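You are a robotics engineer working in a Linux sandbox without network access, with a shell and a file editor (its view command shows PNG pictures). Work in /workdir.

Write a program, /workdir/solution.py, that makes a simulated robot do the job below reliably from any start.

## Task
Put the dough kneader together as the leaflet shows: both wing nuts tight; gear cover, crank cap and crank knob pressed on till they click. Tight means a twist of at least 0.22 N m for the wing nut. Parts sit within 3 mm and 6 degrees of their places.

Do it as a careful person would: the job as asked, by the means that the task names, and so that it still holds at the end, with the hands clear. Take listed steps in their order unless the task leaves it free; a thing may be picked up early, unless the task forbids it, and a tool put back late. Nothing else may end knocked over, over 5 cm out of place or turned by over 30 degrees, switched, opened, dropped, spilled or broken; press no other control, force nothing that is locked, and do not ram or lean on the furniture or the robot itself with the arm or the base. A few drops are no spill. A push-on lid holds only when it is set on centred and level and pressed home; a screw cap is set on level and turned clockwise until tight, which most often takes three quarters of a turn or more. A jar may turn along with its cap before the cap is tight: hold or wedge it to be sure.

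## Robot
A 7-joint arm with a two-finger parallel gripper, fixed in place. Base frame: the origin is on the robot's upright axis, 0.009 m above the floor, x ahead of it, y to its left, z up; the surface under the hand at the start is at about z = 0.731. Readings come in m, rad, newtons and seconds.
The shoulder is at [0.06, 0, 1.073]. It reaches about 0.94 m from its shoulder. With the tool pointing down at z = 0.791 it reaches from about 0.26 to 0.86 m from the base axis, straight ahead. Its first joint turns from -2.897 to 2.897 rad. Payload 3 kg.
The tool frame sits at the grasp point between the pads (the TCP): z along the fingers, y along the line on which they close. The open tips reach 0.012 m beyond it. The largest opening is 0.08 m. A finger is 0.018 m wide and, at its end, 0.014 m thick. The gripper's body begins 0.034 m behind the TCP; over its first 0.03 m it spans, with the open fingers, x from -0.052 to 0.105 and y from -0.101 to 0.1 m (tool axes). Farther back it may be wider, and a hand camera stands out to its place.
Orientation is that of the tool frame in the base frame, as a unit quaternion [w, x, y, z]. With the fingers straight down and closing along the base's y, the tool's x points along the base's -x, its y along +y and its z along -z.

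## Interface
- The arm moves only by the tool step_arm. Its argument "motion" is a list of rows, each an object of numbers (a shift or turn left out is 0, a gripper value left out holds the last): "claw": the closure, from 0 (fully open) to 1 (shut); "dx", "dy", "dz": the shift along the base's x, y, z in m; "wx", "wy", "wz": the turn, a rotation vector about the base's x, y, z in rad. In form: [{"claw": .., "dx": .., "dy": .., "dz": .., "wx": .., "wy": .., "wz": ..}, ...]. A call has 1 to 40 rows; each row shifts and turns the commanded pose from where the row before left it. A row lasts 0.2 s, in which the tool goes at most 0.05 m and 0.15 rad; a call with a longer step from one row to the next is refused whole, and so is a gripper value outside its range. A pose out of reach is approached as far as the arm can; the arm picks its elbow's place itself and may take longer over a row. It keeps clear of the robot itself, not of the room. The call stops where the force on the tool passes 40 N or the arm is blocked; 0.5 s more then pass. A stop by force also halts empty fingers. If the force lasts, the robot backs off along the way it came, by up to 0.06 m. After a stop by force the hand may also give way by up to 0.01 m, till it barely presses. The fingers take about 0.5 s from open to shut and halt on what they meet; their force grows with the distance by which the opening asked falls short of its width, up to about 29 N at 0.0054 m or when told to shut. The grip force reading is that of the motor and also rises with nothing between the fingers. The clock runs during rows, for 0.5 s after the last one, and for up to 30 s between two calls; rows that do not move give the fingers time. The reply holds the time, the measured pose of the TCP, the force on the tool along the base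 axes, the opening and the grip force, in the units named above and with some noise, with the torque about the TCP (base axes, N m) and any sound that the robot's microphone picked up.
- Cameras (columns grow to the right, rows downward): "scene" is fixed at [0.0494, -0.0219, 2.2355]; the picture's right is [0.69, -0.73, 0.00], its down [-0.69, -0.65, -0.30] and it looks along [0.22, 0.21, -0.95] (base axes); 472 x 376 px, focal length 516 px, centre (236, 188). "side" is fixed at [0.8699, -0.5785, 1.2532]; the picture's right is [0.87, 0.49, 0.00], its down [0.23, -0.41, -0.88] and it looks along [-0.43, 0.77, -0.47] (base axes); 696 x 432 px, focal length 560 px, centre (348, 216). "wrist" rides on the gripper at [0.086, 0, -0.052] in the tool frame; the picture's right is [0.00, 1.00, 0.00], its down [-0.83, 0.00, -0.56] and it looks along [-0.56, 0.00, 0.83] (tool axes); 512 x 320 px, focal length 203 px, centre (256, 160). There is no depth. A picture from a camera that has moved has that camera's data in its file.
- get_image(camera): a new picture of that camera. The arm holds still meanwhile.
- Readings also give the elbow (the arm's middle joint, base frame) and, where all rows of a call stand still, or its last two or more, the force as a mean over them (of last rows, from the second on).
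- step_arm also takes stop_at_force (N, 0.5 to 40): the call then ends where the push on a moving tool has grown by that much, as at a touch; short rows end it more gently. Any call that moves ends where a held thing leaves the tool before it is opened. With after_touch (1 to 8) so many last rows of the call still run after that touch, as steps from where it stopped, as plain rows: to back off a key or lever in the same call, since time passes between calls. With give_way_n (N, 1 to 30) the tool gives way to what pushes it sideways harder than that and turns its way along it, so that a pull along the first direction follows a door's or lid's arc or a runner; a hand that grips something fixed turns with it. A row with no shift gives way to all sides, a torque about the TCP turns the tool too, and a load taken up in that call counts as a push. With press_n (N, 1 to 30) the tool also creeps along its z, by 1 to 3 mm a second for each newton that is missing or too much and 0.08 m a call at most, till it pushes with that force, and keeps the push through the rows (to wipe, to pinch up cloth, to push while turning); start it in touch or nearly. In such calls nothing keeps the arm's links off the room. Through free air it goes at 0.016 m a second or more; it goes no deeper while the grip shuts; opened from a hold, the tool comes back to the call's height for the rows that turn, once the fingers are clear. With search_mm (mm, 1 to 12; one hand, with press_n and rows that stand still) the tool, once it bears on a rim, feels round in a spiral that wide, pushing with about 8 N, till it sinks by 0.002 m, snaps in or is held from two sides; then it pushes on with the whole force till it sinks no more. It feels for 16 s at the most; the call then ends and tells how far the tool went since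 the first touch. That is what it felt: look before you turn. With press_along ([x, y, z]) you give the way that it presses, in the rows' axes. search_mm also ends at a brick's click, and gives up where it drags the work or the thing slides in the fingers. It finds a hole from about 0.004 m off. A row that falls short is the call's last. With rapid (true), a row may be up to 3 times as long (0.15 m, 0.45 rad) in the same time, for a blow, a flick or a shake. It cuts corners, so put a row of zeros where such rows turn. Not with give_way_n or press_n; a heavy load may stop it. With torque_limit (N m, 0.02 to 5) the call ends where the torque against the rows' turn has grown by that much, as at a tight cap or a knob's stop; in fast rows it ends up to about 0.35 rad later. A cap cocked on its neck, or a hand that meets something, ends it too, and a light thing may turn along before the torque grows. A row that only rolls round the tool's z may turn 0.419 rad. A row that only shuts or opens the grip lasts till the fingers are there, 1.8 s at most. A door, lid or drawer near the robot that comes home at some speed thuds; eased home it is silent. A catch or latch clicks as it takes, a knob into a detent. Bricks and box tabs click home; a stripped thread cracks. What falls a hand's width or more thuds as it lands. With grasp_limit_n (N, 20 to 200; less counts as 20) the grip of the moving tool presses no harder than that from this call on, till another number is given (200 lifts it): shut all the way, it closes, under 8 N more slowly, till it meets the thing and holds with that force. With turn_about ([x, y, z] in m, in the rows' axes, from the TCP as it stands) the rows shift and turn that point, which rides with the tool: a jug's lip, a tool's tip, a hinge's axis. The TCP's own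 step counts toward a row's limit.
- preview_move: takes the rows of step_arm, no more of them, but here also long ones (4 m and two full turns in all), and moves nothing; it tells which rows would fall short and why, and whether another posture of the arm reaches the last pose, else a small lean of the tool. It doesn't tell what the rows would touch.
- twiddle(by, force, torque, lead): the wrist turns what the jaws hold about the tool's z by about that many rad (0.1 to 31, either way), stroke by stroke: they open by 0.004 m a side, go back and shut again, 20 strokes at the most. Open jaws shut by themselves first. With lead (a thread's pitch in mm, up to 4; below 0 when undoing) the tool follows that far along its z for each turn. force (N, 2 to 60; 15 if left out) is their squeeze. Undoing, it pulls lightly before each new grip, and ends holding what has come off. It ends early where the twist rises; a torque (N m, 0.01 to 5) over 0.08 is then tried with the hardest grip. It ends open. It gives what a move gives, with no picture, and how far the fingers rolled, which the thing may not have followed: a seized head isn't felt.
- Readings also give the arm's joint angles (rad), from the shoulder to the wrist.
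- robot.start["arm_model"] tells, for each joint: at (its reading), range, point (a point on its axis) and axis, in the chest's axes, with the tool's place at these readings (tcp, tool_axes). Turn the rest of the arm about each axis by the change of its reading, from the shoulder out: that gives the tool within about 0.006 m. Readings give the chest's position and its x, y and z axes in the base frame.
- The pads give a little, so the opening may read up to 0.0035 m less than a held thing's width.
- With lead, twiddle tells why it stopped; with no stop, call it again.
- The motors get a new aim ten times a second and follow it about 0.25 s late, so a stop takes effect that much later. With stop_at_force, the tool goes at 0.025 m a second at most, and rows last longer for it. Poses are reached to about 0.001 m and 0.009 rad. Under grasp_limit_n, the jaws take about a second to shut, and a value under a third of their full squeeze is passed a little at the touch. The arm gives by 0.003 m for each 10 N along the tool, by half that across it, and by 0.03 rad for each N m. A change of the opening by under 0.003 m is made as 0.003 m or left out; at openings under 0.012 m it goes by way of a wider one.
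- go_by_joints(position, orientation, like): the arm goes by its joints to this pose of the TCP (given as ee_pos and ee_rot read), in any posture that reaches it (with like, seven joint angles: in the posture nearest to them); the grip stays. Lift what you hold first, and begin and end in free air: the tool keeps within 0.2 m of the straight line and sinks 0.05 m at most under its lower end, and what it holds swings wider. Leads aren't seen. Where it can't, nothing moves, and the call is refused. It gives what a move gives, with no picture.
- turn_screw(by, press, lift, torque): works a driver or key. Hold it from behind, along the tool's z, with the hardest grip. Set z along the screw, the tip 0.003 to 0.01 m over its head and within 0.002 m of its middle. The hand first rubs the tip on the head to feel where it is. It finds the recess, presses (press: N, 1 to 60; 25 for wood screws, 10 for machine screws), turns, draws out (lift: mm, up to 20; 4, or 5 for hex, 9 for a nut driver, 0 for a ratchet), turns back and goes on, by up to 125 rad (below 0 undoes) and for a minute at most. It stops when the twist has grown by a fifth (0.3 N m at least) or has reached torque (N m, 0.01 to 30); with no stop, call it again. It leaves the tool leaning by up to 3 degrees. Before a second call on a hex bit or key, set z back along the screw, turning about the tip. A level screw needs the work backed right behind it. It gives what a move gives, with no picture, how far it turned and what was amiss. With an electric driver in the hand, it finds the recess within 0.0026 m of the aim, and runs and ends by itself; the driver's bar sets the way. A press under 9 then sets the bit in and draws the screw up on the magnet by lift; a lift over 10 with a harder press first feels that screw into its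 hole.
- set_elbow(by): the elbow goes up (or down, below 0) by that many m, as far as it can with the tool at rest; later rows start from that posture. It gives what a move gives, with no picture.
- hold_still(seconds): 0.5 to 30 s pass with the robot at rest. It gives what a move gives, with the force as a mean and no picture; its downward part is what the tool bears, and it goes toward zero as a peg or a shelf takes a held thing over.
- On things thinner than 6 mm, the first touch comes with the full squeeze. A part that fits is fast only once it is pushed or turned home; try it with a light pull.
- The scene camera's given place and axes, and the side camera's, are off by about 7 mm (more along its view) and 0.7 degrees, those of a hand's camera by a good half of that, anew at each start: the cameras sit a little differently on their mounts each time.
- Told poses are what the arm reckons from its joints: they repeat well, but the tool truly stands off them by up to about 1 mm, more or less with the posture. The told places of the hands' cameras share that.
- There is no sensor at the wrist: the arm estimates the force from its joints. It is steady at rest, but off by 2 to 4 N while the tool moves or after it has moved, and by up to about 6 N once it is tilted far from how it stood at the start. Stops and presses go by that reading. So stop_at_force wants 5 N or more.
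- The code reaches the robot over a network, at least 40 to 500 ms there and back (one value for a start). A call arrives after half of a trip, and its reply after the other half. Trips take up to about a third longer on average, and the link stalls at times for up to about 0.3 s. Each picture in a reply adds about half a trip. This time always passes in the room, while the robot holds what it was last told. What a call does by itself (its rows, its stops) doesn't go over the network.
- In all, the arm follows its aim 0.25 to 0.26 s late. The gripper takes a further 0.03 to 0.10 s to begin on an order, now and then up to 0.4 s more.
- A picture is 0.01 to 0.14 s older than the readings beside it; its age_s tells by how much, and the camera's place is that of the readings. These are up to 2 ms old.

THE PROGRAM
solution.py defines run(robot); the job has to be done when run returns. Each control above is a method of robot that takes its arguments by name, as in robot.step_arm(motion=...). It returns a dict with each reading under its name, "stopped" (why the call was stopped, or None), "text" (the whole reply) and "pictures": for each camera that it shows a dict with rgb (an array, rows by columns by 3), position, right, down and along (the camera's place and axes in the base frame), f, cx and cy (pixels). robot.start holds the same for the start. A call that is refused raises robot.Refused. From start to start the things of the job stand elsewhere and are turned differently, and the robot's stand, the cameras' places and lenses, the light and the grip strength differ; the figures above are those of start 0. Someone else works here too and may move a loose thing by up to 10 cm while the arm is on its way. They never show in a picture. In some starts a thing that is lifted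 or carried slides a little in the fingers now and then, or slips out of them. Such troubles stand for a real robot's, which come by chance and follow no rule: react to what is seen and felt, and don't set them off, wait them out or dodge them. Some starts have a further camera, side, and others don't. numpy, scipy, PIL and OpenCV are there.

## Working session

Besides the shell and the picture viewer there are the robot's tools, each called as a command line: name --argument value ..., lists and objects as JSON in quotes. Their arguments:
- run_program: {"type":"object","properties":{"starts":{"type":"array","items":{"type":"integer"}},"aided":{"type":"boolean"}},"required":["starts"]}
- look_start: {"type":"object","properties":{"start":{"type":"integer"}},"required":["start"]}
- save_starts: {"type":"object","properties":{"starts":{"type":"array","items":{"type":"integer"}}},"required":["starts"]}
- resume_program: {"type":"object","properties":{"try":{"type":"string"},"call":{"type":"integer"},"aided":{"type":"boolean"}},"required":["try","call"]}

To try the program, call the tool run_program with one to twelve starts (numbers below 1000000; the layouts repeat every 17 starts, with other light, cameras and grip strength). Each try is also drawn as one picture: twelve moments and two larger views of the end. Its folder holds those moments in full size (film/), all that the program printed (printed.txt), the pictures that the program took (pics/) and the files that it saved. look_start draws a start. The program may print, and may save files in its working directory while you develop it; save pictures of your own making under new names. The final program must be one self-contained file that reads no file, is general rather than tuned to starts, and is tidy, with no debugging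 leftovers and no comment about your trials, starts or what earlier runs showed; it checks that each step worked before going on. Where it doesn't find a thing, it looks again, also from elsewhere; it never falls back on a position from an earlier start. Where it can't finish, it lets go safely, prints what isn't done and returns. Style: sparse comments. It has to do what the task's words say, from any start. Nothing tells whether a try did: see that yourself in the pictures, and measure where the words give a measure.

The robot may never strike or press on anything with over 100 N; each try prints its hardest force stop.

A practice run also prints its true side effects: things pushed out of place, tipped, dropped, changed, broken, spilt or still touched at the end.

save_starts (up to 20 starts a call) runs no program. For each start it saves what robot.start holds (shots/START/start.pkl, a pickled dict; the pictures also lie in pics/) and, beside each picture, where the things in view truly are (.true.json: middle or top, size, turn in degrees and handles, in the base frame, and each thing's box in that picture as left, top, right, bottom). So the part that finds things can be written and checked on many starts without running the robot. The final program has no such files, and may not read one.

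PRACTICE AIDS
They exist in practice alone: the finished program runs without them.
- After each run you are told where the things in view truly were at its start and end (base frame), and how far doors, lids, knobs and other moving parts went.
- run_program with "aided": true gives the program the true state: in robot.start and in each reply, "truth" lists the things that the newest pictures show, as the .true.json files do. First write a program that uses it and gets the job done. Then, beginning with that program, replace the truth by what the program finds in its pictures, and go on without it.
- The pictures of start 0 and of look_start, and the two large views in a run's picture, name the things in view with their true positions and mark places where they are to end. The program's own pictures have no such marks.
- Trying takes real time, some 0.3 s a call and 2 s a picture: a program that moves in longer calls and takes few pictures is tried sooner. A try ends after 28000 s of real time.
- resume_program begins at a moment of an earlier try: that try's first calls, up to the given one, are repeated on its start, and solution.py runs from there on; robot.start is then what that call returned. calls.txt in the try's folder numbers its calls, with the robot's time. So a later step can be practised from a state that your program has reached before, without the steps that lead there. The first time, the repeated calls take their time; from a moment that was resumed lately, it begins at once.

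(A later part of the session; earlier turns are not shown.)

View /workdir/tmp/scene_0.png

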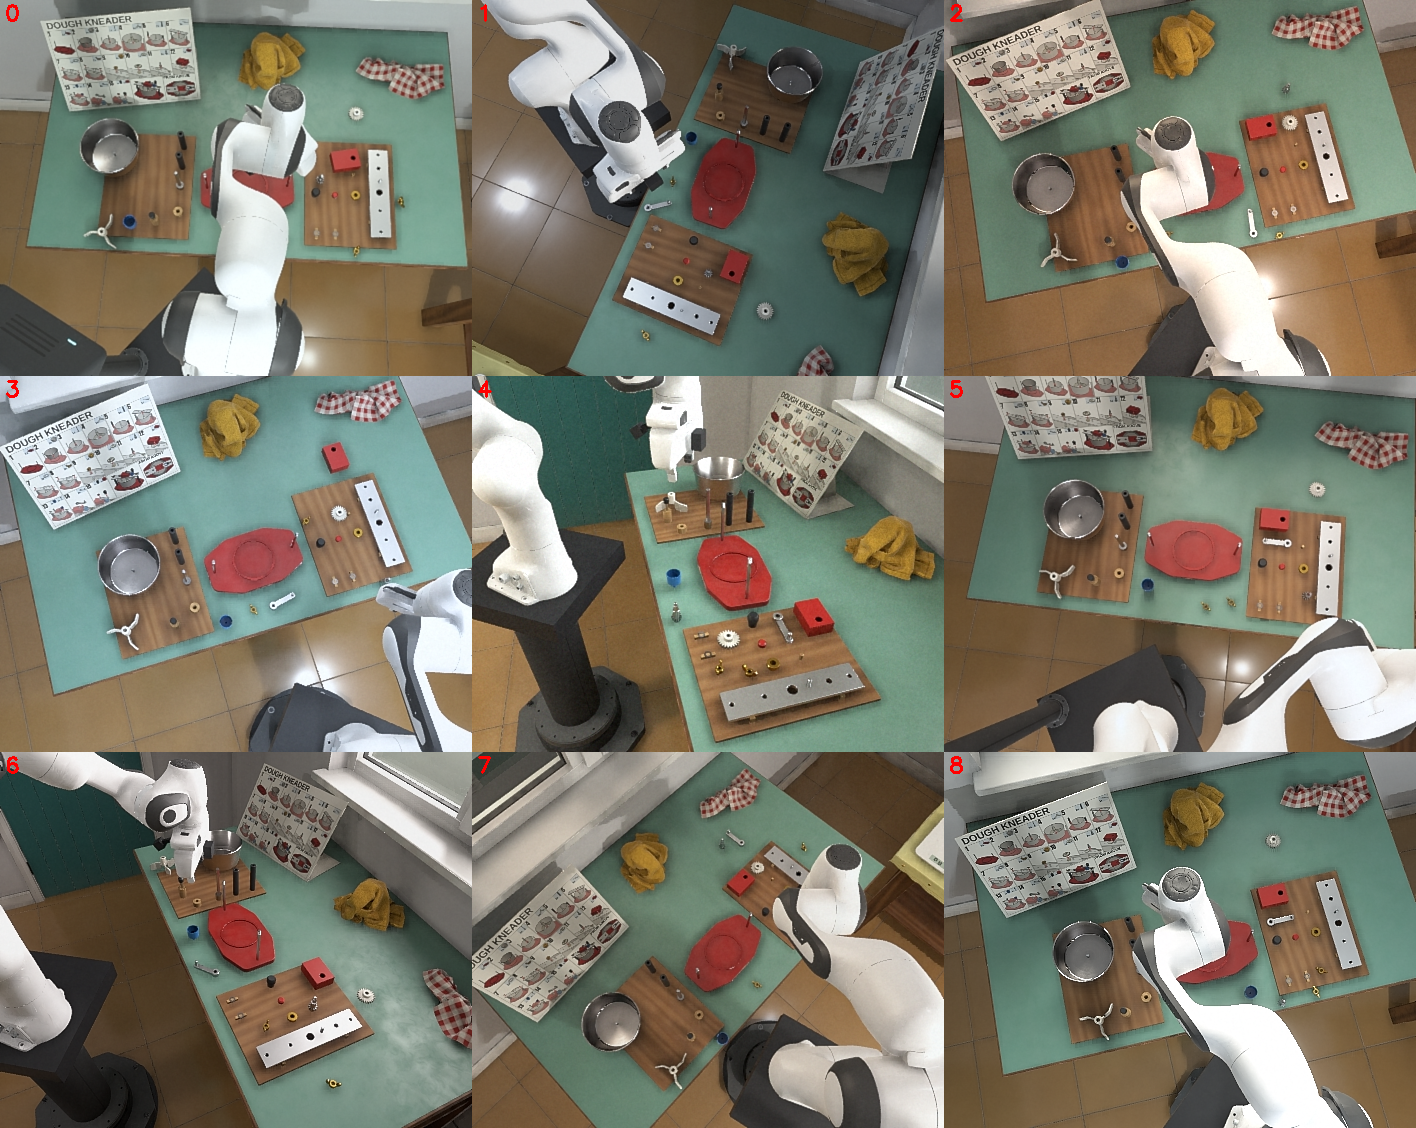

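View /workdir/tmp/scene_9.png

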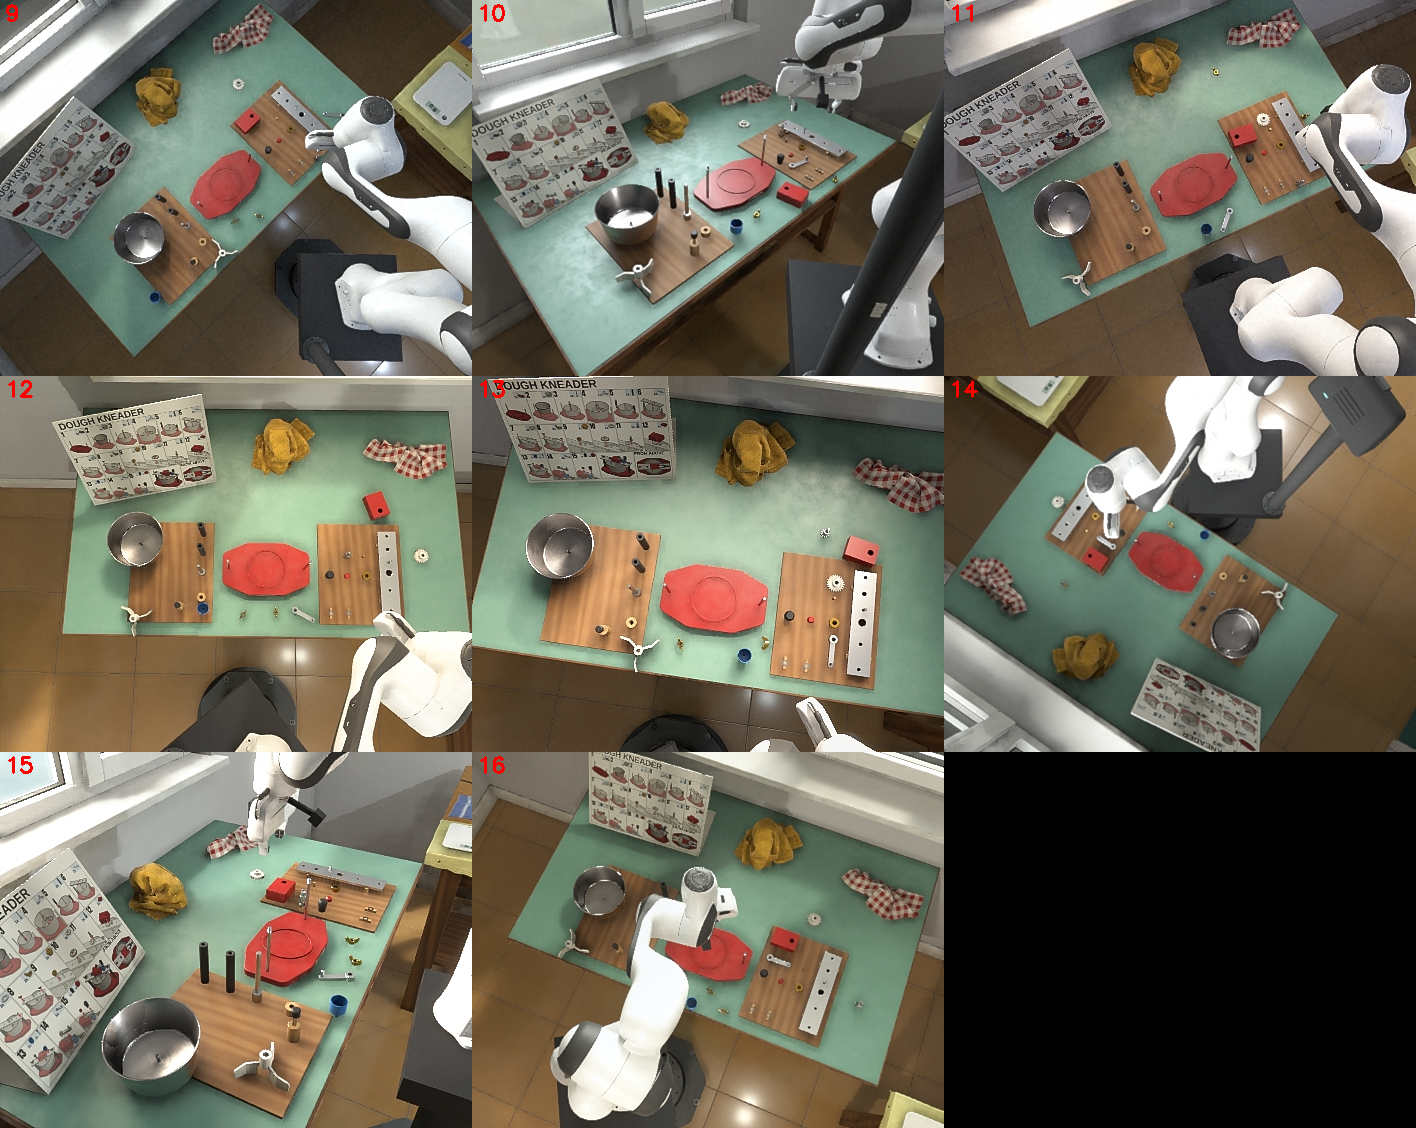

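View /workdir/tmp/side_0.png

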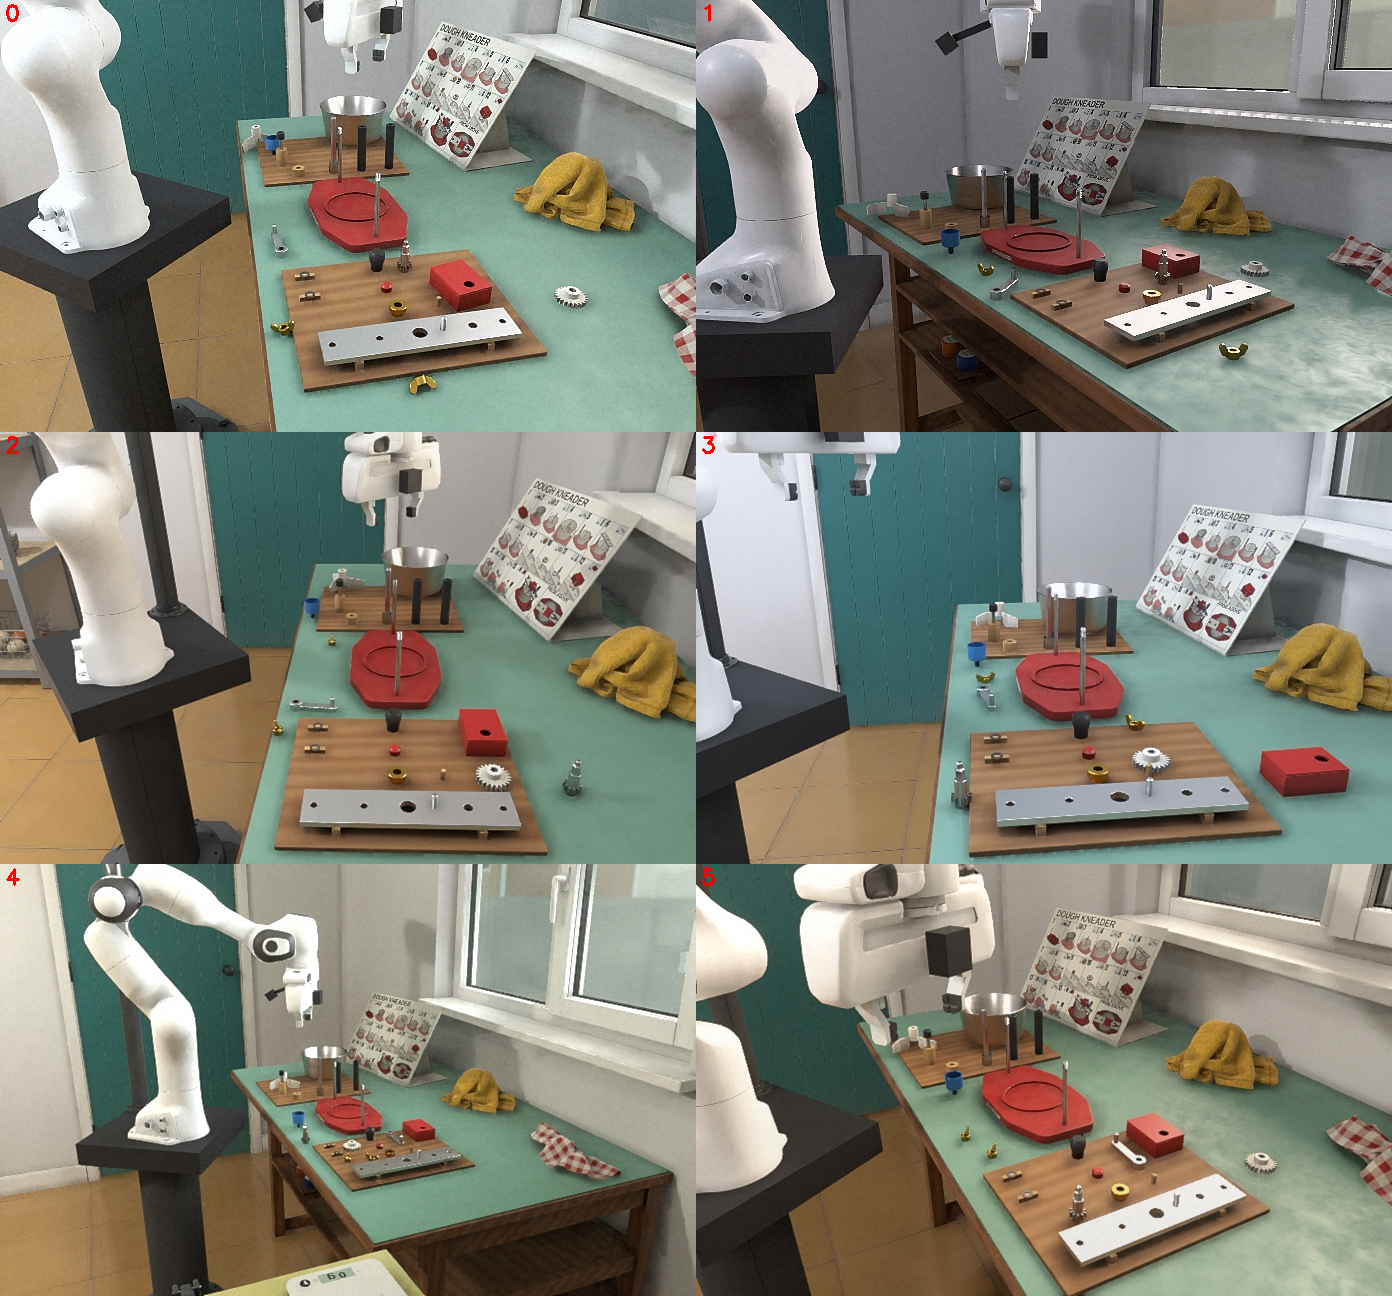

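```bash
cd /workdir && cat > tmp/tab.py <<'E'
import json,numpy as np,pickle,collections
D=collections.defaultdict(list)
for i in range(17):
    th={}
    for c in ('scene','side','wrist'):
        for t in json.load(open(f'shots/{i}/pics/000_{c}.true.json'))['things']:
            th[(t['name'],tuple(t.get('centre',[0])))]=t
    b=[t for t in th.values() if t['name']=='kneader base'][0]
    s=pickle.load(open(f'shots/{i}/start.pkl','rb'))
    print(i,b['centre'],b['yaw'],b['foot_top_z'],len(th),s['ee_pos'],s['ee_rot'],s['chest position'],s['pictures']['wrist']['f'],list(s['pictures']))
    a=np.radians(b['yaw']);R=np.array([[np.cos(a),np.sin(a)],[-np.sin(a),np.cos(a)]])
    for t in th.values():
        p=R@(np.array(t['centre'][:2])-b['centre'][:2])
        D[t['name']].append((i,np.round(p,3).tolist(),round(t['centre'][2]-b['foot_top_z'][0],3),t['size'],round((t['yaw']-b['yaw']+180)%360-180),t['tilt'],round(float(np.hypot(t['centre'][0]-0.06,t['centre'][1])),2),{k:v for k,v in t.items() if k not in('name','centre','size','yaw','tilt','foot_top_z','box')}))
for k,v in D.items():
    print(k,len(v),v[0][3], set(str(x[3]) for x in v))
    print('   ','; '.join(f'{x[0]}:{x[1]} z{x[2]} y{x[4]} t{x[5]} r{x[6]}{x[7] or ""}' for x in v[:17]))
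E
python3 tmp/tab.py
```

```text
0 [0.422, 0.288, 0.802] -45.0 [0.731, 0.873] 16 [0.4622, 0.2377, 1.0509] [0.0, 0.0, 1.0, 0.0] [-0.0001, -0.0001, 1.0732] 203.3 ['scene', 'wrist', 'side']
1 [0.467, 0.201, 0.816] -58.0 [0.745, 0.887] 16 [0.4168, 0.0054, 1.0593] [0.0, 0.001, 1.0, 0.0] [-0.0001, 0.0002, 1.073] 203.3 ['scene', 'wrist', 'side']
2 [0.403, 0.407, 0.817] -40.0 [0.746, 0.889] 16 [0.35, 0.4362, 1.0362] [-0.001, -0.002, 1.0, -0.002] [-0.0, -0.0001, 1.073] 203.3 ['scene', 'wrist', 'side']
3 [0.439, 0.463, 0.803] -48.0 [0.731, 0.874] 16 [0.3711, 0.0649, 1.0846] [0.001, -0.001, 1.0, 0.001] [-0.0, 0.0, 1.0729] 203.3 ['scene', 'wrist', 'side']
4 [0.506, 0.173, 0.818] -59.0 [0.747, 0.889] 16 [0.39, 0.1297, 1.0529] [-0.002, 0.001, 1.0, 0.002] [-0.0, 0.0, 1.073] 203.3 ['scene', 'wrist', 'side']
5 [0.38, 0.414, 0.815] -32.0 [0.743, 0.886] 16 [0.5257, -0.0107, 1.0857] [-0.001, -0.001, 1.0, 0.0] [-0.0001, 0.0001, 1.0729] 203.3 ['scene', 'wrist', 'side']
6 [0.523, 0.383, 0.811] -55.0 [0.74, 0.882] 16 [0.393, 0.3988, 0.9835] [0.0, 0.0, 1.0, 0.0] [0.0, 0.0, 1.0731] 203.3 ['scene', 'wrist', 'side']
7 [0.429, -0.207, 0.803] -102.0 [0.732, 0.874] 16 [0.2627, -0.3548, 0.9996] [0.0, 0.0, 1.0, 0.0] [0.0001, -0.0001, 1.0732] 203.3 ['scene', 'wrist', 'side']
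8 [0.377, 0.405, 0.816] -39.0 [0.745, 0.888] 16 [0.325, 0.4552, 1.0987] [0.0, 0.0, 1.0, 0.001] [0.0, -0.0, 1.0731] 203.3 ['scene', 'wrist', 'side']
9 [0.411, 0.492, 0.815] -45.0 [0.744, 0.886] 16 [0.4805, 0.1582, 1.0152] [0.0, -0.001, 1.0, 0.0] [-0.0001, -0.0001, 1.073] 203.3 ['scene', 'wrist', 'side']
10 [0.441, 0.371, 0.815] -42.0 [0.744, 0.886] 16 [0.423, 0.1841, 1.0477] [0.0, 0.0, 1.0, 0.0] [0.0003, 0.0001, 1.0731] 203.3 ['scene', 'wrist', 'side']
11 [0.476, 0.053, 0.821] -84.0 [0.749, 0.892] 16 [0.4121, -0.2736, 1.0545] [0.0, 0.0, 1.0, 0.0] [-0.0002, -0.0001, 1.0731] 203.3 ['scene', 'wrist', 'side']
12 [0.42, 0.449, 0.809] -40.0 [0.737, 0.88] 16 [0.4772, 0.0853, 1.0861] [-0.001, 0.0, 1.0, 0.0] [0.0, 0.0001, 1.0729] 203.3 ['scene', 'wrist', 'side']
13 [0.418, 0.505, 0.805] -34.0 [0.733, 0.876] 16 [0.4665, 0.1277, 1.0256] [0.0, 0.0, 1.0, 0.0] [0.0, -0.0001, 1.073] 203.3 ['scene', 'wrist', 'side']
14 [0.242, 0.408, 0.802] -30.0 [0.731, 0.874] 16 [0.3947, 0.2822, 1.0333] [-0.001, 0.0, 1.0, 0.0] [0.0001, -0.0001, 1.073] 203.3 ['scene', 'wrist', 'side']
15 [0.486, -0.056, 0.815] -93.0 [0.744, 0.886] 16 [0.5387, -0.0542, 1.0283] [-0.001, 0.0, 1.0, 0.0] [0.0001, 0.0, 1.0729] 203.3 ['scene', 'wrist', 'side']
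16 [0.359, -0.315, 0.817] -120.0 [0.746, 0.889] 16 [0.3813, -0.2969, 1.0111] [0.0, 0.001, 1.0, 0.001] [-0.0, -0.0, 1.0729] 203.3 ['scene', 'wrist', 'side']
kneader base 17 [0.28, 0.17, 0.143] {'[0.28, 0.17, 0.143]'}
    0:[0.0, 0.0] z0.071 y0 t0 r0.46; 1:[0.0, 0.0] z0.071 y0 t0 r0.45; 2:[0.0, 0.0] z0.071 y0 t0 r0.53; 3:[0.0, 0.0] z0.072 y0 t0 r0.6; 4:[0.0, 0.0] z0.071 y0 t0 r0.48; 5:[0.0, 0.0] z0.072 y0 t0 r0.52; 6:[0.0, 0.0] z0.071 y0 t0 r0.6; 7:[0.0, 0.0] z0.071 y0 t0 r0.42; 8:[0.0, 0.0] z0.071 y0 t0 r0.51; 9:[0.0, 0.0] z0.071 y0 t0 r0.6; 10:[0.0, 0.0] z0.071 y0 t0 r0.53; 11:[0.0, 0.0] z0.072 y0 t0 r0.42; 12:[0.0, 0.0] z0.072 y0 t0 r0.58; 13:[0.0, 0.0] z0.072 y0 t0 r0.62; 14:[0.0, 0.0] z0.071 y0 t0 r0.45; 15:[0.0, 0.0] z0.071 y0 t0 r0.43; 16:[0.0, 0.0] z0.071 y0 t0 r0.43
kneader bowl 17 [0.169, 0.169, 0.091] {'[0.169, 0.169, 0.091]'}
    0:[-0.402, 0.115] z0.053 y177 t0 r0.67; 1:[-0.392, 0.093] z0.053 y-24 t0 r0.65; 2:[-0.412, 0.064] z0.053 y-176 t0 r0.72; 3:[-0.341, 0.078] z0.054 y-2 t0 r0.8; 4:[-0.411, 0.064] z0.053 y-63 t0 r0.63; 5:[-0.345, 0.058] z0.054 y0 t0 r0.65; 6:[-0.394, 0.102] z0.053 y-77 t0 r0.83; 7:[-0.398, 0.088] z0.053 y169 t0 r0.56; 8:[-0.342, 0.073] z0.053 y-2 t0 r0.68; 9:[-0.345, 0.059] z0.053 y0 t0 r0.79; 10:[-0.355, 0.055] z0.053 y0 t0 r0.67; 11:[-0.4, 0.095] z0.053 y104 t0 r0.66; 12:[-0.405, 0.071] z0.054 y62 t0 r0.77; 13:[-0.408, 0.064] z0.053 y77 t0 r0.79; 14:[-0.344, 0.094] z0.053 y-2 t0 r0.66; 15:[-0.448, 0.073] z0.052 y-147 t8 r0.65; 16:[-0.398, 0.046] z0.053 y165 t0 r0.54
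drive shaft 17 [0.022, 0.022, 0.13] {'[0.022, 0.022, 0.13]'}
    0:[-0.202, 0.008] z0.073 y-4 t0 r0.49; 1:[-0.202, -0.004] z0.073 y-2 t0 r0.47; 2:[-0.203, -0.011] z0.073 y1 t0 r0.56; 3:[-0.204, -0.001] z0.073 y-2 t0 r0.66; 4:[-0.21, -0.019] z0.073 y2 t0 r0.47; 5:[-0.205, -0.016] z0.073 y0 t0 r0.53; 6:[-0.193, 0.01] z0.073 y-1 t0 r0.65; 7:[-0.204, -0.001] z0.073 y-1 t0 r0.41; 8:[-0.205, -0.006] z0.073 y-2 t0 r0.55; 9:[-0.204, -0.015] z0.073 y0 t0 r0.66; 10:[-0.215, -0.018] z0.073 y0 t0 r0.54; 11:[-0.202, 0.011] z0.073 y-2 t0 r0.48; 12:[-0.205, -0.017] z0.073 y0 t0 r0.6; 13:[-0.205, -0.016] z0.073 y0 t0 r0.63; 14:[-0.207, 0.014] z0.073 y-2 t0 r0.52; 15:[-0.205, -0.015] z0.073 y0 t0 r0.45; 16:[-0.209, 0.003] z0.073 y-1 t0 r0.43
dough blade 17 [0.097, 0.1, 0.05] {'[0.097, 0.1, 0.05]'}
    0:[-0.432, -0.125] z0.033 y177 t8 r0.51; 1:[-0.436, -0.113] z0.03 y128 t7 r0.52; 2:[-0.428, -0.122] z0.033 y-162 t0 r0.59; 3:[-0.396, -0.086] z0.033 y32 t0 r0.7; 4:[-0.349, -0.116] z0.033 y-82 t0 r0.45; 5:[-0.383, -0.142] z0.033 y-85 t0 r0.5; 6:[-0.447, -0.096] z0.029 y114 t10 r0.71; 7:[-0.375, -0.128] z0.033 y115 t0 r0.37; 8:[-0.354, -0.127] z0.033 y-90 t0 r0.53; 9:[-0.173, -0.163] z0.031 y71 t8 r0.51; 10:[-0.426, -0.11] z0.033 y12 t0 r0.57; 11:[-0.456, -0.102] z0.03 y142 t10 r0.56; 12:[-0.396, -0.168] z0.032 y15 t8 r0.58; 13:[-0.162, -0.164] z0.028 y24 t10 r0.48; 14:[-0.424, -0.116] z0.033 y-110 t0 r0.57; 15:[-0.361, -0.114] z0.033 y0 t0 r0.45; 16:[-0.438, -0.148] z0.03 y-131 t8 r0.41
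pillar sleeve 34 [0.02, 0.02, 0.105] {'[0.02, 0.02, 0.105]'}
    0:[-0.192, 0.138] z0.06 y-4 t0 r0.61; 0:[-0.197, 0.074] z0.06 y-4 t0 r0.55; 1:[-0.197, 0.126] z0.06 y-2 t0 r0.6; 1:[-0.2, 0.061] z0.06 y-2 t0 r0.54; 2:[-0.205, 0.119] z0.06 y1 t0 r0.68; 2:[-0.203, 0.054] z0.06 y1 t0 r0.62; 3:[-0.199, 0.128] z0.061 y-2 t0 r0.78; 3:[-0.202, 0.064] z0.061 y-2 t0 r0.72; 4:[-0.214, 0.111] z0.06 y2 t0 r0.6; 4:[-0.213, 0.046] z0.06 y2 t0 r0.53; 5:[-0.205, 0.113] z0.061 y0 t0 r0.65; 5:[-0.205, 0.049] z0.061 y0 t0 r0.59; 6:[-0.19, 0.14] z0.06 y-1 t0 r0.78; 6:[-0.192, 0.075] z0.06 y-1 t0 r0.72; 7:[-0.202, 0.129] z0.06 y-1 t0 r0.54; 7:[-0.204, 0.063] z0.06 y-1 t0 r0.47; 8:[-0.201, 0.124] z0.061 y-2 t0 r0.67
kneader bridge 17 [0.27, 0.058, 0.029] {'[0.27, 0.058, 0.029]'}
    0:[0.392, -0.032] z0.034 y86 t0 r0.62; 1:[0.394, -0.017] z0.034 y88 t0 r0.62; 2:[0.392, 0.003] z0.034 y91 t0 r0.66; 3:[0.392, -0.015] z0.035 y88 t0 r0.65; 4:[0.385, 0.007] z0.034 y92 t0 r0.67; 5:[0.391, -0.008] z0.035 y90 t0 r0.68; 6:[0.402, 0.001] z0.034 y89 t0 r0.7; 7:[0.391, -0.006] z0.034 y89 t0 r0.65; 8:[0.39, -0.019] z0.035 y88 t0 r0.63; 9:[0.39, -0.008] z0.034 y90 t0 r0.66; 10:[0.38, -0.011] z0.034 y90 t0 r0.66; 11:[0.394, -0.004] z0.035 y88 t0 r0.57; 12:[0.39, -0.008] z0.035 y90 t0 r0.68; 13:[0.391, -0.007] z0.035 y90 t0 r0.73; 14:[0.388, -0.0] z0.034 y88 t0 r0.56; 15:[0.39, -0.012] z0.034 y90 t0 r0.59; 16:[0.386, -0.005] z0.034 y89 t0 r0.65
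post washer 34 [0.016, 0.016, 0.002] {'[0.016, 0.016, 0.002]'}
    0:[0.198, -0.147] z0.016 y-4 t0 r0.4; 0:[0.253, -0.151] z0.016 y-4 t0 r0.43; 1:[0.204, -0.141] z0.016 y-2 t0 r0.4; 1:[0.26, -0.143] z0.016 y-2 t0 r0.43; 2:[0.209, -0.13] z0.017 y1 t0 r0.45; 2:[0.264, -0.13] z0.017 y1 t0 r0.48; 3:[0.203, -0.138] z0.017 y-2 t0 r0.47; 3:[0.257, -0.14] z0.017 y-2 t0 r0.48; 4:[0.204, -0.13] z0.016 y2 t0 r0.45; 4:[0.259, -0.128] z0.016 y2 t0 r0.48; 5:[0.206, -0.139] z0.017 y0 t0 r0.46; 5:[0.261, -0.139] z0.017 y0 t0 r0.49; 6:[0.213, -0.125] z0.016 y-1 t0 r0.5; 6:[0.268, -0.126] z0.016 y-1 t0 r0.52; 7:[0.203, -0.134] z0.016 y-1 t0 r0.43; 7:[0.259, -0.134] z0.016 y-1 t0 r0.47; 8:[0.201, -0.143] z0.017 y-2 t0 r0.42
brass bush 17 [0.026, 0.026, 0.016] {'[0.026, 0.026, 0.016]'}
    0:[0.322, -0.036] z0.016 y-4 t0 r0.57; 1:[0.323, -0.025] z0.016 y-2 t0 r0.56; 2:[0.323, -0.008] z0.016 y1 t0 r0.62; 3:[0.322, -0.022] z0.016 y-2 t0 r0.61; 4:[0.315, -0.005] z0.016 y2 t0 r0.61; 5:[0.32, -0.018] z0.016 y0 t0 r0.63; 6:[0.332, -0.008] z0.016 y-1 t0 r0.66; 7:[0.32, -0.016] z0.016 y-1 t0 r0.59; 8:[0.32, -0.027] z0.016 y-2 t0 r0.58; 9:[0.32, -0.019] z0.016 y0 t0 r0.62; 10:[0.31, -0.021] z0.016 y0 t0 r0.62; 11:[0.324, -0.012] z0.016 y-2 t0 r0.51; 12:[0.32, -0.019] z0.016 y0 t0 r0.64; 13:[0.32, -0.017] z0.016 y0 t0 r0.69; 14:[0.317, -0.007] z0.016 y-2 t0 r0.51; 15:[0.321, -0.021] z0.016 y0 t0 r0.54; 16:[0.316, -0.013] z0.016 y-1 t0 r0.6
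large gear 17 [0.048, 0.048, 0.018] {'[0.048, 0.048, 0.018]'}
    0:[0.354, 0.238] z0.009 y-78 t0 r0.81; 1:[0.317, 0.235] z0.009 y-155 t0 r0.78; 2:[0.316, 0.126] z0.017 y1 t0 r0.73; 3:[0.293, 0.054] z0.017 y-139 t0 r0.68; 4:[0.227, -0.075] z0.017 y114 t0 r0.5; 5:[0.349, 0.234] z0.009 y-149 t0 r0.85; 6:[0.353, 0.218] z0.009 y-165 t0 r0.87; 7:[0.317, 0.12] z0.017 y-1 t0 r0.69; 8:[0.288, 0.287] z0.009 y55 t0 r0.85; 9:[0.311, 0.253] z0.009 y169 t0 r0.88; 10:[0.282, 0.239] z0.009 y23 t0 r0.83; 11:[0.319, 0.097] z0.017 y-21 t0 r0.6; 12:[0.506, 0.053] z0.009 y84 t0 r0.8; 13:[0.315, 0.089] z0.017 y-82 t0 r0.78; 14:[0.474, 0.019] z0.009 y89 t0 r0.63; 15:[0.308, 0.227] z0.009 y-156 t0 r0.74; 16:[0.296, 0.234] z0.009 y179 t0 r0.77
steel pinion 17 [0.023, 0.024, 0.057] {'[0.023, 0.024, 0.057]'}
    0:[0.219, 0.014] z0.036 y-33 t0 r0.55; 1:[0.274, 0.05] z0.036 y75 t0 r0.6; 2:[0.33, 0.231] z0.028 y-131 t0 r0.83; 3:[0.341, -0.187] z0.029 y-22 t0 r0.48; 4:[0.136, -0.172] z0.028 y-47 t0 r0.37; 5:[0.333, -0.096] z0.037 y168 t0 r0.57; 6:[0.328, 0.057] z0.036 y-1 t0 r0.71; 7:[0.3, 0.274] z0.028 y171 t0 r0.8; 8:[0.163, -0.2] z0.029 y-174 t0 r0.35; 9:[0.31, -0.168] z0.036 y-126 t0 r0.48; 10:[0.319, 0.081] z0.036 y-15 t0 r0.71; 11:[0.309, -0.156] z0.037 y58 t0 r0.4; 12:[0.259, 0.046] z0.037 y-140 t0 r0.67; 13:[0.274, 0.222] z0.029 y105 t0 r0.89; 14:[0.312, -0.109] z0.036 y-92 t0 r0.43; 15:[0.194, 0.036] z0.036 y176 t0 r0.52; 16:[0.512, 0.003] z0.028 y-76 t0 r0.76
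kneader crank 17 [0.083, 0.022, 0.027] {'[0.083, 0.022, 0.027]'}
    0:[0.074, -0.168] z0.013 y-179 t0 r0.32; 1:[0.137, -0.164] z0.013 y124 t0 r0.34; 2:[0.14, -0.145] z0.013 y86 t0 r0.41; 3:[0.04, -0.141] z0.014 y10 t0 r0.45; 4:[0.223, 0.051] z0.021 y2 t0 r0.61; 5:[0.239, 0.051] z0.022 y-180 t0 r0.64; 6:[0.08, -0.147] z0.013 y-142 t0 r0.45; 7:[0.358, 0.261] z0.013 y90 t0 r0.82; 8:[0.232, 0.036] z0.022 y-2 t0 r0.59; 9:[0.488, -0.095] z0.013 y130 t0 r0.63; 10:[0.228, -0.074] z0.021 y-10 t0 r0.53; 11:[0.041, -0.152] z0.014 y-138 t0 r0.27; 12:[0.12, -0.145] z0.014 y-28 t0 r0.44; 13:[0.323, -0.091] z0.022 y-90 t0 r0.63; 14:[0.23, 0.055] z0.021 y-2 t0 r0.53; 15:[-0.049, -0.144] z0.013 y119 t0 r0.28; 16:[0.227, 0.049] z0.021 y-1 t0 r0.58
breaker rod 17 [0.018, 0.018, 0.081] {'[0.018, 0.018, 0.081]'}
    0:[-0.274, -0.096] z0.048 y-4 t0 r0.43; 1:[-0.269, -0.112] z0.048 y-2 t0 r0.41; 2:[-0.266, -0.122] z0.048 y1 t0 r0.49; 3:[-0.272, -0.109] z0.049 y-2 t0 r0.6; 4:[-0.271, -0.131] z0.048 y2 t0 r0.39; 5:[-0.269, -0.127] z0.049 y0 t0 r0.45; 6:[-0.261, -0.098] z0.048 y-1 t0 r0.59; 7:[-0.271, -0.11] z0.048 y-1 t0 r0.33; 8:[-0.273, -0.114] z0.049 y-2 t0 r0.49; 9:[-0.269, -0.125] z0.048 y0 t0 r0.6; 10:[-0.279, -0.129] z0.048 y0 t0 r0.47; 11:[-0.271, -0.096] z0.049 y-2 t0 r0.43; 12:[-0.269, -0.127] z0.049 y0 t0 r0.53; 13:[-0.269, -0.127] z0.049 y0 t0 r0.55; 14:[-0.275, -0.093] z0.048 y-2 t0 r0.48; 15:[-0.27, -0.124] z0.048 y0 t0 r0.39; 16:[-0.277, -0.107] z0.048 y-1 t0 r0.35
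water dripper 17 [0.036, 0.034, 0.044] {'[0.036, 0.034, 0.044]'}
    0:[-0.344, -0.104] z0.03 y49 t0 r0.46; 1:[-0.094, -0.142] z0.022 y-98 t0 r0.31; 2:[-0.242, -0.185] z0.022 y108 t0 r0.42; 3:[-0.136, -0.151] z0.022 y71 t0 r0.5; 4:[0.019, -0.158] z0.022 y164 t0 r0.33; 5:[-0.116, -0.122] z0.022 y-172 t0 r0.4; 6:[-0.057, -0.135] z0.022 y-154 t0 r0.48; 7:[-0.21, -0.185] z0.022 y-84 t0 r0.23; 8:[0.083, -0.15] z0.022 y-156 t0 r0.37; 9:[-0.448, -0.12] z0.022 y85 t0 r0.73; 10:[-0.147, -0.148] z0.022 y153 t0 r0.4; 11:[-0.035, -0.151] z0.022 y-1 t0 r0.27; 12:[-0.195, -0.133] z0.03 y104 t0 r0.49; 13:[0.098, -0.135] z0.022 y105 t0 r0.5; 14:[-0.07, -0.158] z0.022 y-44 t0 r0.31; 15:[-0.163, -0.18] z0.022 y-161 t0 r0.28; 16:[0.011, -0.184] z0.022 y-26 t0 r0.27
wing nut 17 [0.036, 0.016, 0.018] {'[0.036, 0.016, 0.018]'}
    0:[0.31, -0.203] z0.011 y67 t19 r0.44; 1:[0.051, -0.149] z0.009 y-163 t0 r0.32; 2:[-0.104, -0.129] z0.009 y5 t0 r0.42; 3:[-0.049, -0.139] z0.01 y106 t0 r0.47; 4:[0.32, -0.056] z0.017 y40 t0 r0.58; 5:[0.125, -0.139] z0.01 y140 t0 r0.42; 6:[0.518, -0.009] z0.009 y-132 t0 r0.75; 7:[-0.007, -0.154] z0.009 y-76 t0 r0.28; 8:[0.3, -0.139] z0.017 y142 t0 r0.48; 9:[-0.07, -0.122] z0.009 y-16 t0 r0.5; 10:[-0.052, -0.14] z0.009 y11 t0 r0.39; 11:[0.26, 0.332] z0.009 y-81 t0 r0.79; 12:[-0.071, -0.149] z0.009 y-129 t0 r0.44; 13:[-0.071, -0.131] z0.009 y118 t0 r0.49; 14:[0.059, -0.131] z0.009 y169 t0 r0.31; 15:[0.026, -0.166] z0.009 y-109 t0 r0.27; 16:[0.051, -0.123] z0.009 y-19 t0 r0.34
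```

```bash
cd /workdir && cat > tmp/tri.py <<'E'
import json,numpy as np
def ray(c,u,v):
    d=np.array(c['along'])+np.array(c['right'])*(u-c['cx'])/c['f']+np.array(c['down'])*(v-c['cy'])/c['f']
    return np.array(c['position']),d/np.linalg.norm(d)
def tri(rs):
    A=sum(np.eye(3)-np.outer(d,d) for o,d in rs);b=sum((np.eye(3)-np.outer(d,d))@o for o,d in rs)
    return np.linalg.solve(A,b)
if __name__=='__main__':
    a=json.load(open('shots/0/pics/000_scene.json'));b=json.load(open('shots/0/pics/000_side.json'))
    for p,q in (((42,20),(440,22)),((191,8),(533,47)),((200,97),(462,169)),((70,110),(390,125))):
        P=tri([ray(a,*p),ray(b,*q)]);
        an=np.radians(-49);R=np.array([[np.cos(an),np.sin(an)],[-np.sin(an),np.cos(an)]])
        print(P.round(3),(R@(P[:2]-[0.285,0.436])).round(3))
E
python3 tmp/tri.py; python3 -c "
import cv2
a=cv2.imread('/workdir/shots/13/pics/000_scene.png')[0:120,0:230]
b=cv2.imread('/workdir/shots/3/pics/000_side.png')[60:240,420:650]
import numpy as np
cv2.imwrite('/workdir/tmp/a.png',np.vstack([cv2.resize(a,None,fx=5,fy=5,interpolation=cv2.INTER_CUBIC)]))"; pip list 2>/dev/null | head -50; free -g; which gcc g++ cc
```

```text
[0.313 0.976 0.997] [-0.389  0.375]
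[0.625 0.697 1.007] [0.026 0.428]
[0.531 0.593 0.742] [0.043 0.289]
[0.217 0.879 0.71 ] [-0.379  0.239]
               total        used        free      shared  buff/cache   available
Mem:               3           0           3           0           0           3
Swap:              0           0           0which: no gcc in (/usr/local/sbin:/usr/local/bin:/usr/sbin:/usr/bin:/sbin:/bin)
which: no g++ in (/usr/local/sbin:/usr/local/bin:/usr/sbin:/usr/bin:/sbin:/bin)
which: no cc in (/usr/local/sbin:/usr/local/bin:/usr/sbin:/usr/bin:/sbin:/bin)
```

View /workdir/tmp/a.png

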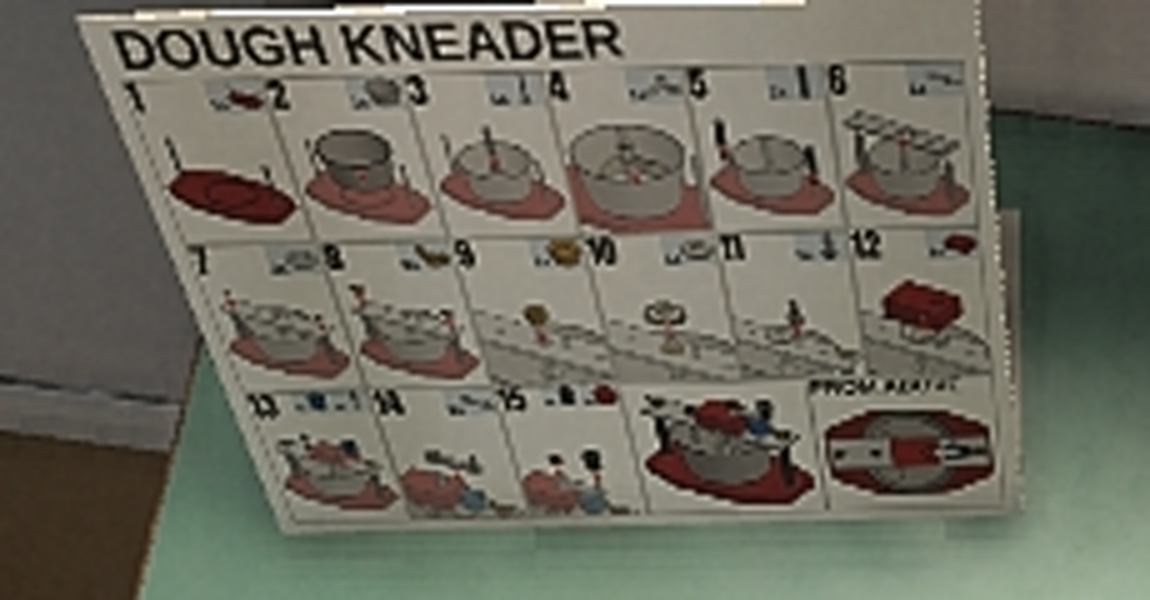

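```bash
cd /workdir && mkdir -p dev && cat > dev/lib0.py <<'E'
import numpy as np, cv2, pickle, time, os
from scipy.spatial.transform import Rotation as Rot
A=lambda *v: np.array(v,float)
def unit(v): return np.asarray(v,float)/np.linalg.norm(v)
def quatR(q): return Rot.from_quat([q[1],q[2],q[3],q[0]]).as_matrix()
def Rz(a): return Rot.from_rotvec([0,0,a]).as_matrix()
def Ry(a): return Rot.from_rotvec([0,a,0]).as_matrix()
DOWN=np.diag([-1.,1,-1])
def down(yaw,lean=0): return Rz(yaw)@Ry(-lean)@DOWN
CAM=A(0.086,0,-0.052); LOOK=A(-0.5623,0,0.8269)
class Arm:
    def __init__(s,robot):
        s.r=robot; s.take(robot.start); s.shots=[]
    def take(s,o):
        s.o=o; s.p=np.array(o['ee_pos']); s.R=quatR(o['ee_rot']); return o
    def yaw(s): return np.arctan2(-s.R[0,1],s.R[1,1])
    def go(s,p,R=None,claw=None,v=0.04,w=0.14,**k):
        R=s.R if R is None else R
        d=np.array(p)-s.p; rv=Rot.from_matrix(R@s.R.T).as_rotvec()
        n=int(max(np.ceil(np.linalg.norm(d)/v),np.ceil(np.linalg.norm(rv)/w),1))
        row=dict(zip(('dx','dy','dz','wx','wy','wz'),map(float,np.r_[d,rv]/n)))
        if claw is not None: row['claw']=claw
        while n>0:
            o=s.take(s.r.step_arm(motion=[row]*min(n,40),**k)); n-=40
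            if o['stopped']: print('STOP',o['stopped']); break
        return o
    def shot(s,name):
        o=s.r.get_image(camera='wrist')
        s.shots.append(dict(name=name,pic=o['pictures']['wrist'],o={k:v for k,v in o.items() if k!='pictures'},p=s.p,R=s.R))
        return o
    def view(s,target,yaw,lean,dist):
        R=down(yaw,lean); return np.array(target)-R@(CAM+LOOK*dist),R
    def save(s): pickle.dump(s.shots,open('shots.pkl','wb'))
E
cat dev/lib0.py > solution.py; cat >> solution.py <<'E'
def run(robot):
    print(os.getcwd(), os.listdir('.'), [m for m in dir(robot) if not m.startswith('_')])
    for t in robot.start['truth']: print(t)
    a=Arm(robot)
    TL,TR,BR,BL=A(0.313,0.976,0.997),A(0.625,0.697,1.007),A(0.531,0.593,0.742),A(0.217,0.879,0.735)
    n=unit(np.cross(BL-TL,TR-TL)); print(n)
    yaw=np.arctan2(-n[1],-n[0]); lean=np.radians(27)
    o=a.go(*a.view((TL+BR)/2,yaw,lean,0.27))
    print(o['text'], o.keys(), list(o['pictures']))
    o=a.shot('all'); print(o['text'], o.keys())
    for t in o['truth']: print(t)
    for v in (0.28,0.55,0.8):
        for u in (0.85,0.62,0.38,0.15):
            T=TL+(TR-TL)*u+(BL-TL)*(v-0.05)
            a.go(*a.view(T,yaw,lean-(0.15 if v>0.7 else 0),0.145)); a.shot('l')
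    a.save()
E
```

```text
(no output)
```

run_program --starts '[0]' --aided true

```text
start 0: the program ran to its end; ended at 24 s after 26 calls; force stops 0; side effects: none; picture: runs/003_start0/film.png
truly, at the start (base frame, m): kneader base middle [0.422, 0.288, 0.802], turned -45.0 degrees; kneader bowl middle [0.219, 0.653, 0.784], turned 132.0 degrees; drive shaft middle [0.285, 0.436, 0.804], turned -49.0 degrees; dough blade middle [0.028, 0.505, 0.764], turned 132.0 degrees; pillar sleeve middle [0.384, 0.521, 0.791], turned -49.0 degrees; pillar sleeve middle [0.335, 0.479, 0.791], turned -49.0 degrees; kneader bridge middle [0.677, -0.012, 0.765], turned 41.0 degrees; post washer middle [0.458, 0.044, 0.747], turned -49.0 degrees; post washer middle [0.494, 0.002, 0.747], turned -49.0 degrees; brass bush middle [0.624, 0.035, 0.747], turned -49.0 degrees; large gear middle [0.84, 0.206, 0.74], turned -123.0 degrees; steel pinion middle [0.587, 0.143, 0.767], turned -78.0 degrees; kneader crank middle [0.355, 0.117, 0.744], turned 136.0 degrees; breaker rod middle [0.16, 0.414, 0.779], turned -49.0 degrees; water dripper middle [0.105, 0.458, 0.761], turned 4.0 degrees; wing nut middle [0.498, -0.075, 0.742], turned 22.0 degrees
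truly, at the end (base frame, m): kneader base middle [0.422, 0.288, 0.802], turned -45.0 degrees; kneader bowl middle [0.219, 0.653, 0.784], turned 132.0 degrees; drive shaft middle [0.285, 0.436, 0.804], turned -49.0 degrees; dough blade middle [0.028, 0.505, 0.764], turned 132.0 degrees; pillar sleeve middle [0.384, 0.521, 0.791], turned -49.0 degrees; pillar sleeve middle [0.335, 0.479, 0.791], turned -49.0 degrees; kneader bridge middle [0.677, -0.012, 0.765], turned 41.0 degrees; post washer middle [0.458, 0.044, 0.747], turned -49.0 degrees; post washer middle [0.494, 0.002, 0.747], turned -49.0 degrees; brass bush middle [0.624, 0.035, 0.747], turned -49.0 degrees; large gear middle [0.84, 0.206, 0.74], turned -123.0 degrees; steel pinion middle [0.587, 0.143, 0.767], turned -78.0 degrees; kneader crank middle [0.355, 0.117, 0.744], turned 136.0 degrees; breaker rod middle [0.16, 0.414, 0.779], turned -49.0 degrees; water dripper middle [0.105, 0.458, 0.761], turned 4.0 degrees; wing nut middle [0.498, -0.075, 0.742], turned 22.0 degrees
ip_width', 'grasp_force', 'joint angles', 'elbow', "joints allow a turn about the tool's z of", 'chest position', 'chest axes', 'truth', 'pictures']) []
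taken dict_keys(['stopped', 'text', 'taken', 'truth', 'pictures'])
{'name': 'kneader base', 'centre': [0.422, 0.288, 0.802], 'size': [0.28, 0.17, 0.143], 'yaw': -45.0, 'tilt': 0, 'foot_top_z': [0.731, 0.873]}
{'name': 'kneader bowl', 'centre': [0.219, 0.653, 0.784], 'size': [0.169, 0.169, 0.091], 'yaw': 132.0, 'tilt': 0, 'foot_top_z': [0.739, 0.829]}
{'name': 'drive shaft', 'centre': [0.285, 0.436, 0.804], 'size': [0.022, 0.022, 0.13], 'yaw': -49.0, 'tilt': 0, 'foot_top_z': [0.739, 0.869]}
{'name': 'dough blade', 'centre': [0.028, 0.505, 0.764], 'size': [0.097, 0.1, 0.05], 'yaw': 132.0, 'tilt': 8, 'foot_top_z': [0.73, 0.797]}
{'name': 'pillar sleeve', 'centre': [0.384, 0.521, 0.791], 'size': [0.02, 0.02, 0.105], 'yaw': -49.0, 'tilt': 0, 'foot_top_z': [0.739, 0.844]}
{'name': 'pillar sleeve', 'centre': [0.335, 0.479, 0.791], 'size': [0.02, 0.02, 0.105], 'yaw': -49.0, 'tilt': 0, 'foot_top_z': [0.739, 0.844]}
{'name': 'kneader bridge', 'centre': [0.677, -0.012, 0.765], 'size': [0.27, 0.058, 0.029], 'yaw': 41.0, 'tilt': 0, 'foot_top_z': [0.751, 0.78]}
{'name': 'post washer', 'centre': [0.458, 0.044, 0.747], 'size': [0.016, 0.016, 0.002], 'yaw': -49.0, 'tilt': 0, 'foot_top_z': [0.747, 0.748]}
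{'name': 'post washer', 'centre': [0.494, 0.002, 0.747], 'size': [0.016, 0.016, 0.002], 'yaw': -49.0, 'tilt': 0, 'foot_top_z': [0.747, 0.748]}
{'name': 'brass bush', 'centre': [0.624, 0.035, 0.747], 'size': [0.026, 0.026, 0.016], 'yaw': -49.0, 'tilt': 0, 'foot_top_z': [0.739, 0.755]}
{'name': 'large gear', 'centre': [0.84, 0.206, 0.74], 'size': [0.048, 0.048, 0.018], 'yaw': -123.0, 'tilt': 0, 'foot_top_z': [0.731, 0.749]}
{'name': 'steel pinion', 'centre': [0.587, 0.143, 0.767], 'size': [0.023, 0.024, 0.057], 'yaw': -78.0, 'tilt': 0, 'foot_top_z': [0.739, 0.796]}
{'name': 'kneader crank', 'centre': [0.355, 0.117, 0.744], 'size': [0.083, 0.022, 0.027], 'yaw': 136.0, 'tilt': 0, 'foot_top_z': [0.731, 0.758]}
{'name': 'breaker rod', 'centre': [0.16, 0.414, 0.779], 'size': [0.018, 0.018, 0.081], 'yaw': -49.0, 'tilt': 0, 'foot_top_z': [0.739, 0.82]}
{'name': 'water dripper', 'centre': [0.105, 0.458, 0.761], 'size': [0.036, 0.034, 0.044], 'yaw': 4.0, 'tilt': 0, 'foot_top_z': [0.739, 0.783]}
{'name': 'wing nut', 'centre': [0.498, -0.075, 0.742], 'size': [0.036, 0.016, 0.018], 'yaw': 22.0, 'tilt': 19, 'foot_top_z': [0.727, 0.757]}
```

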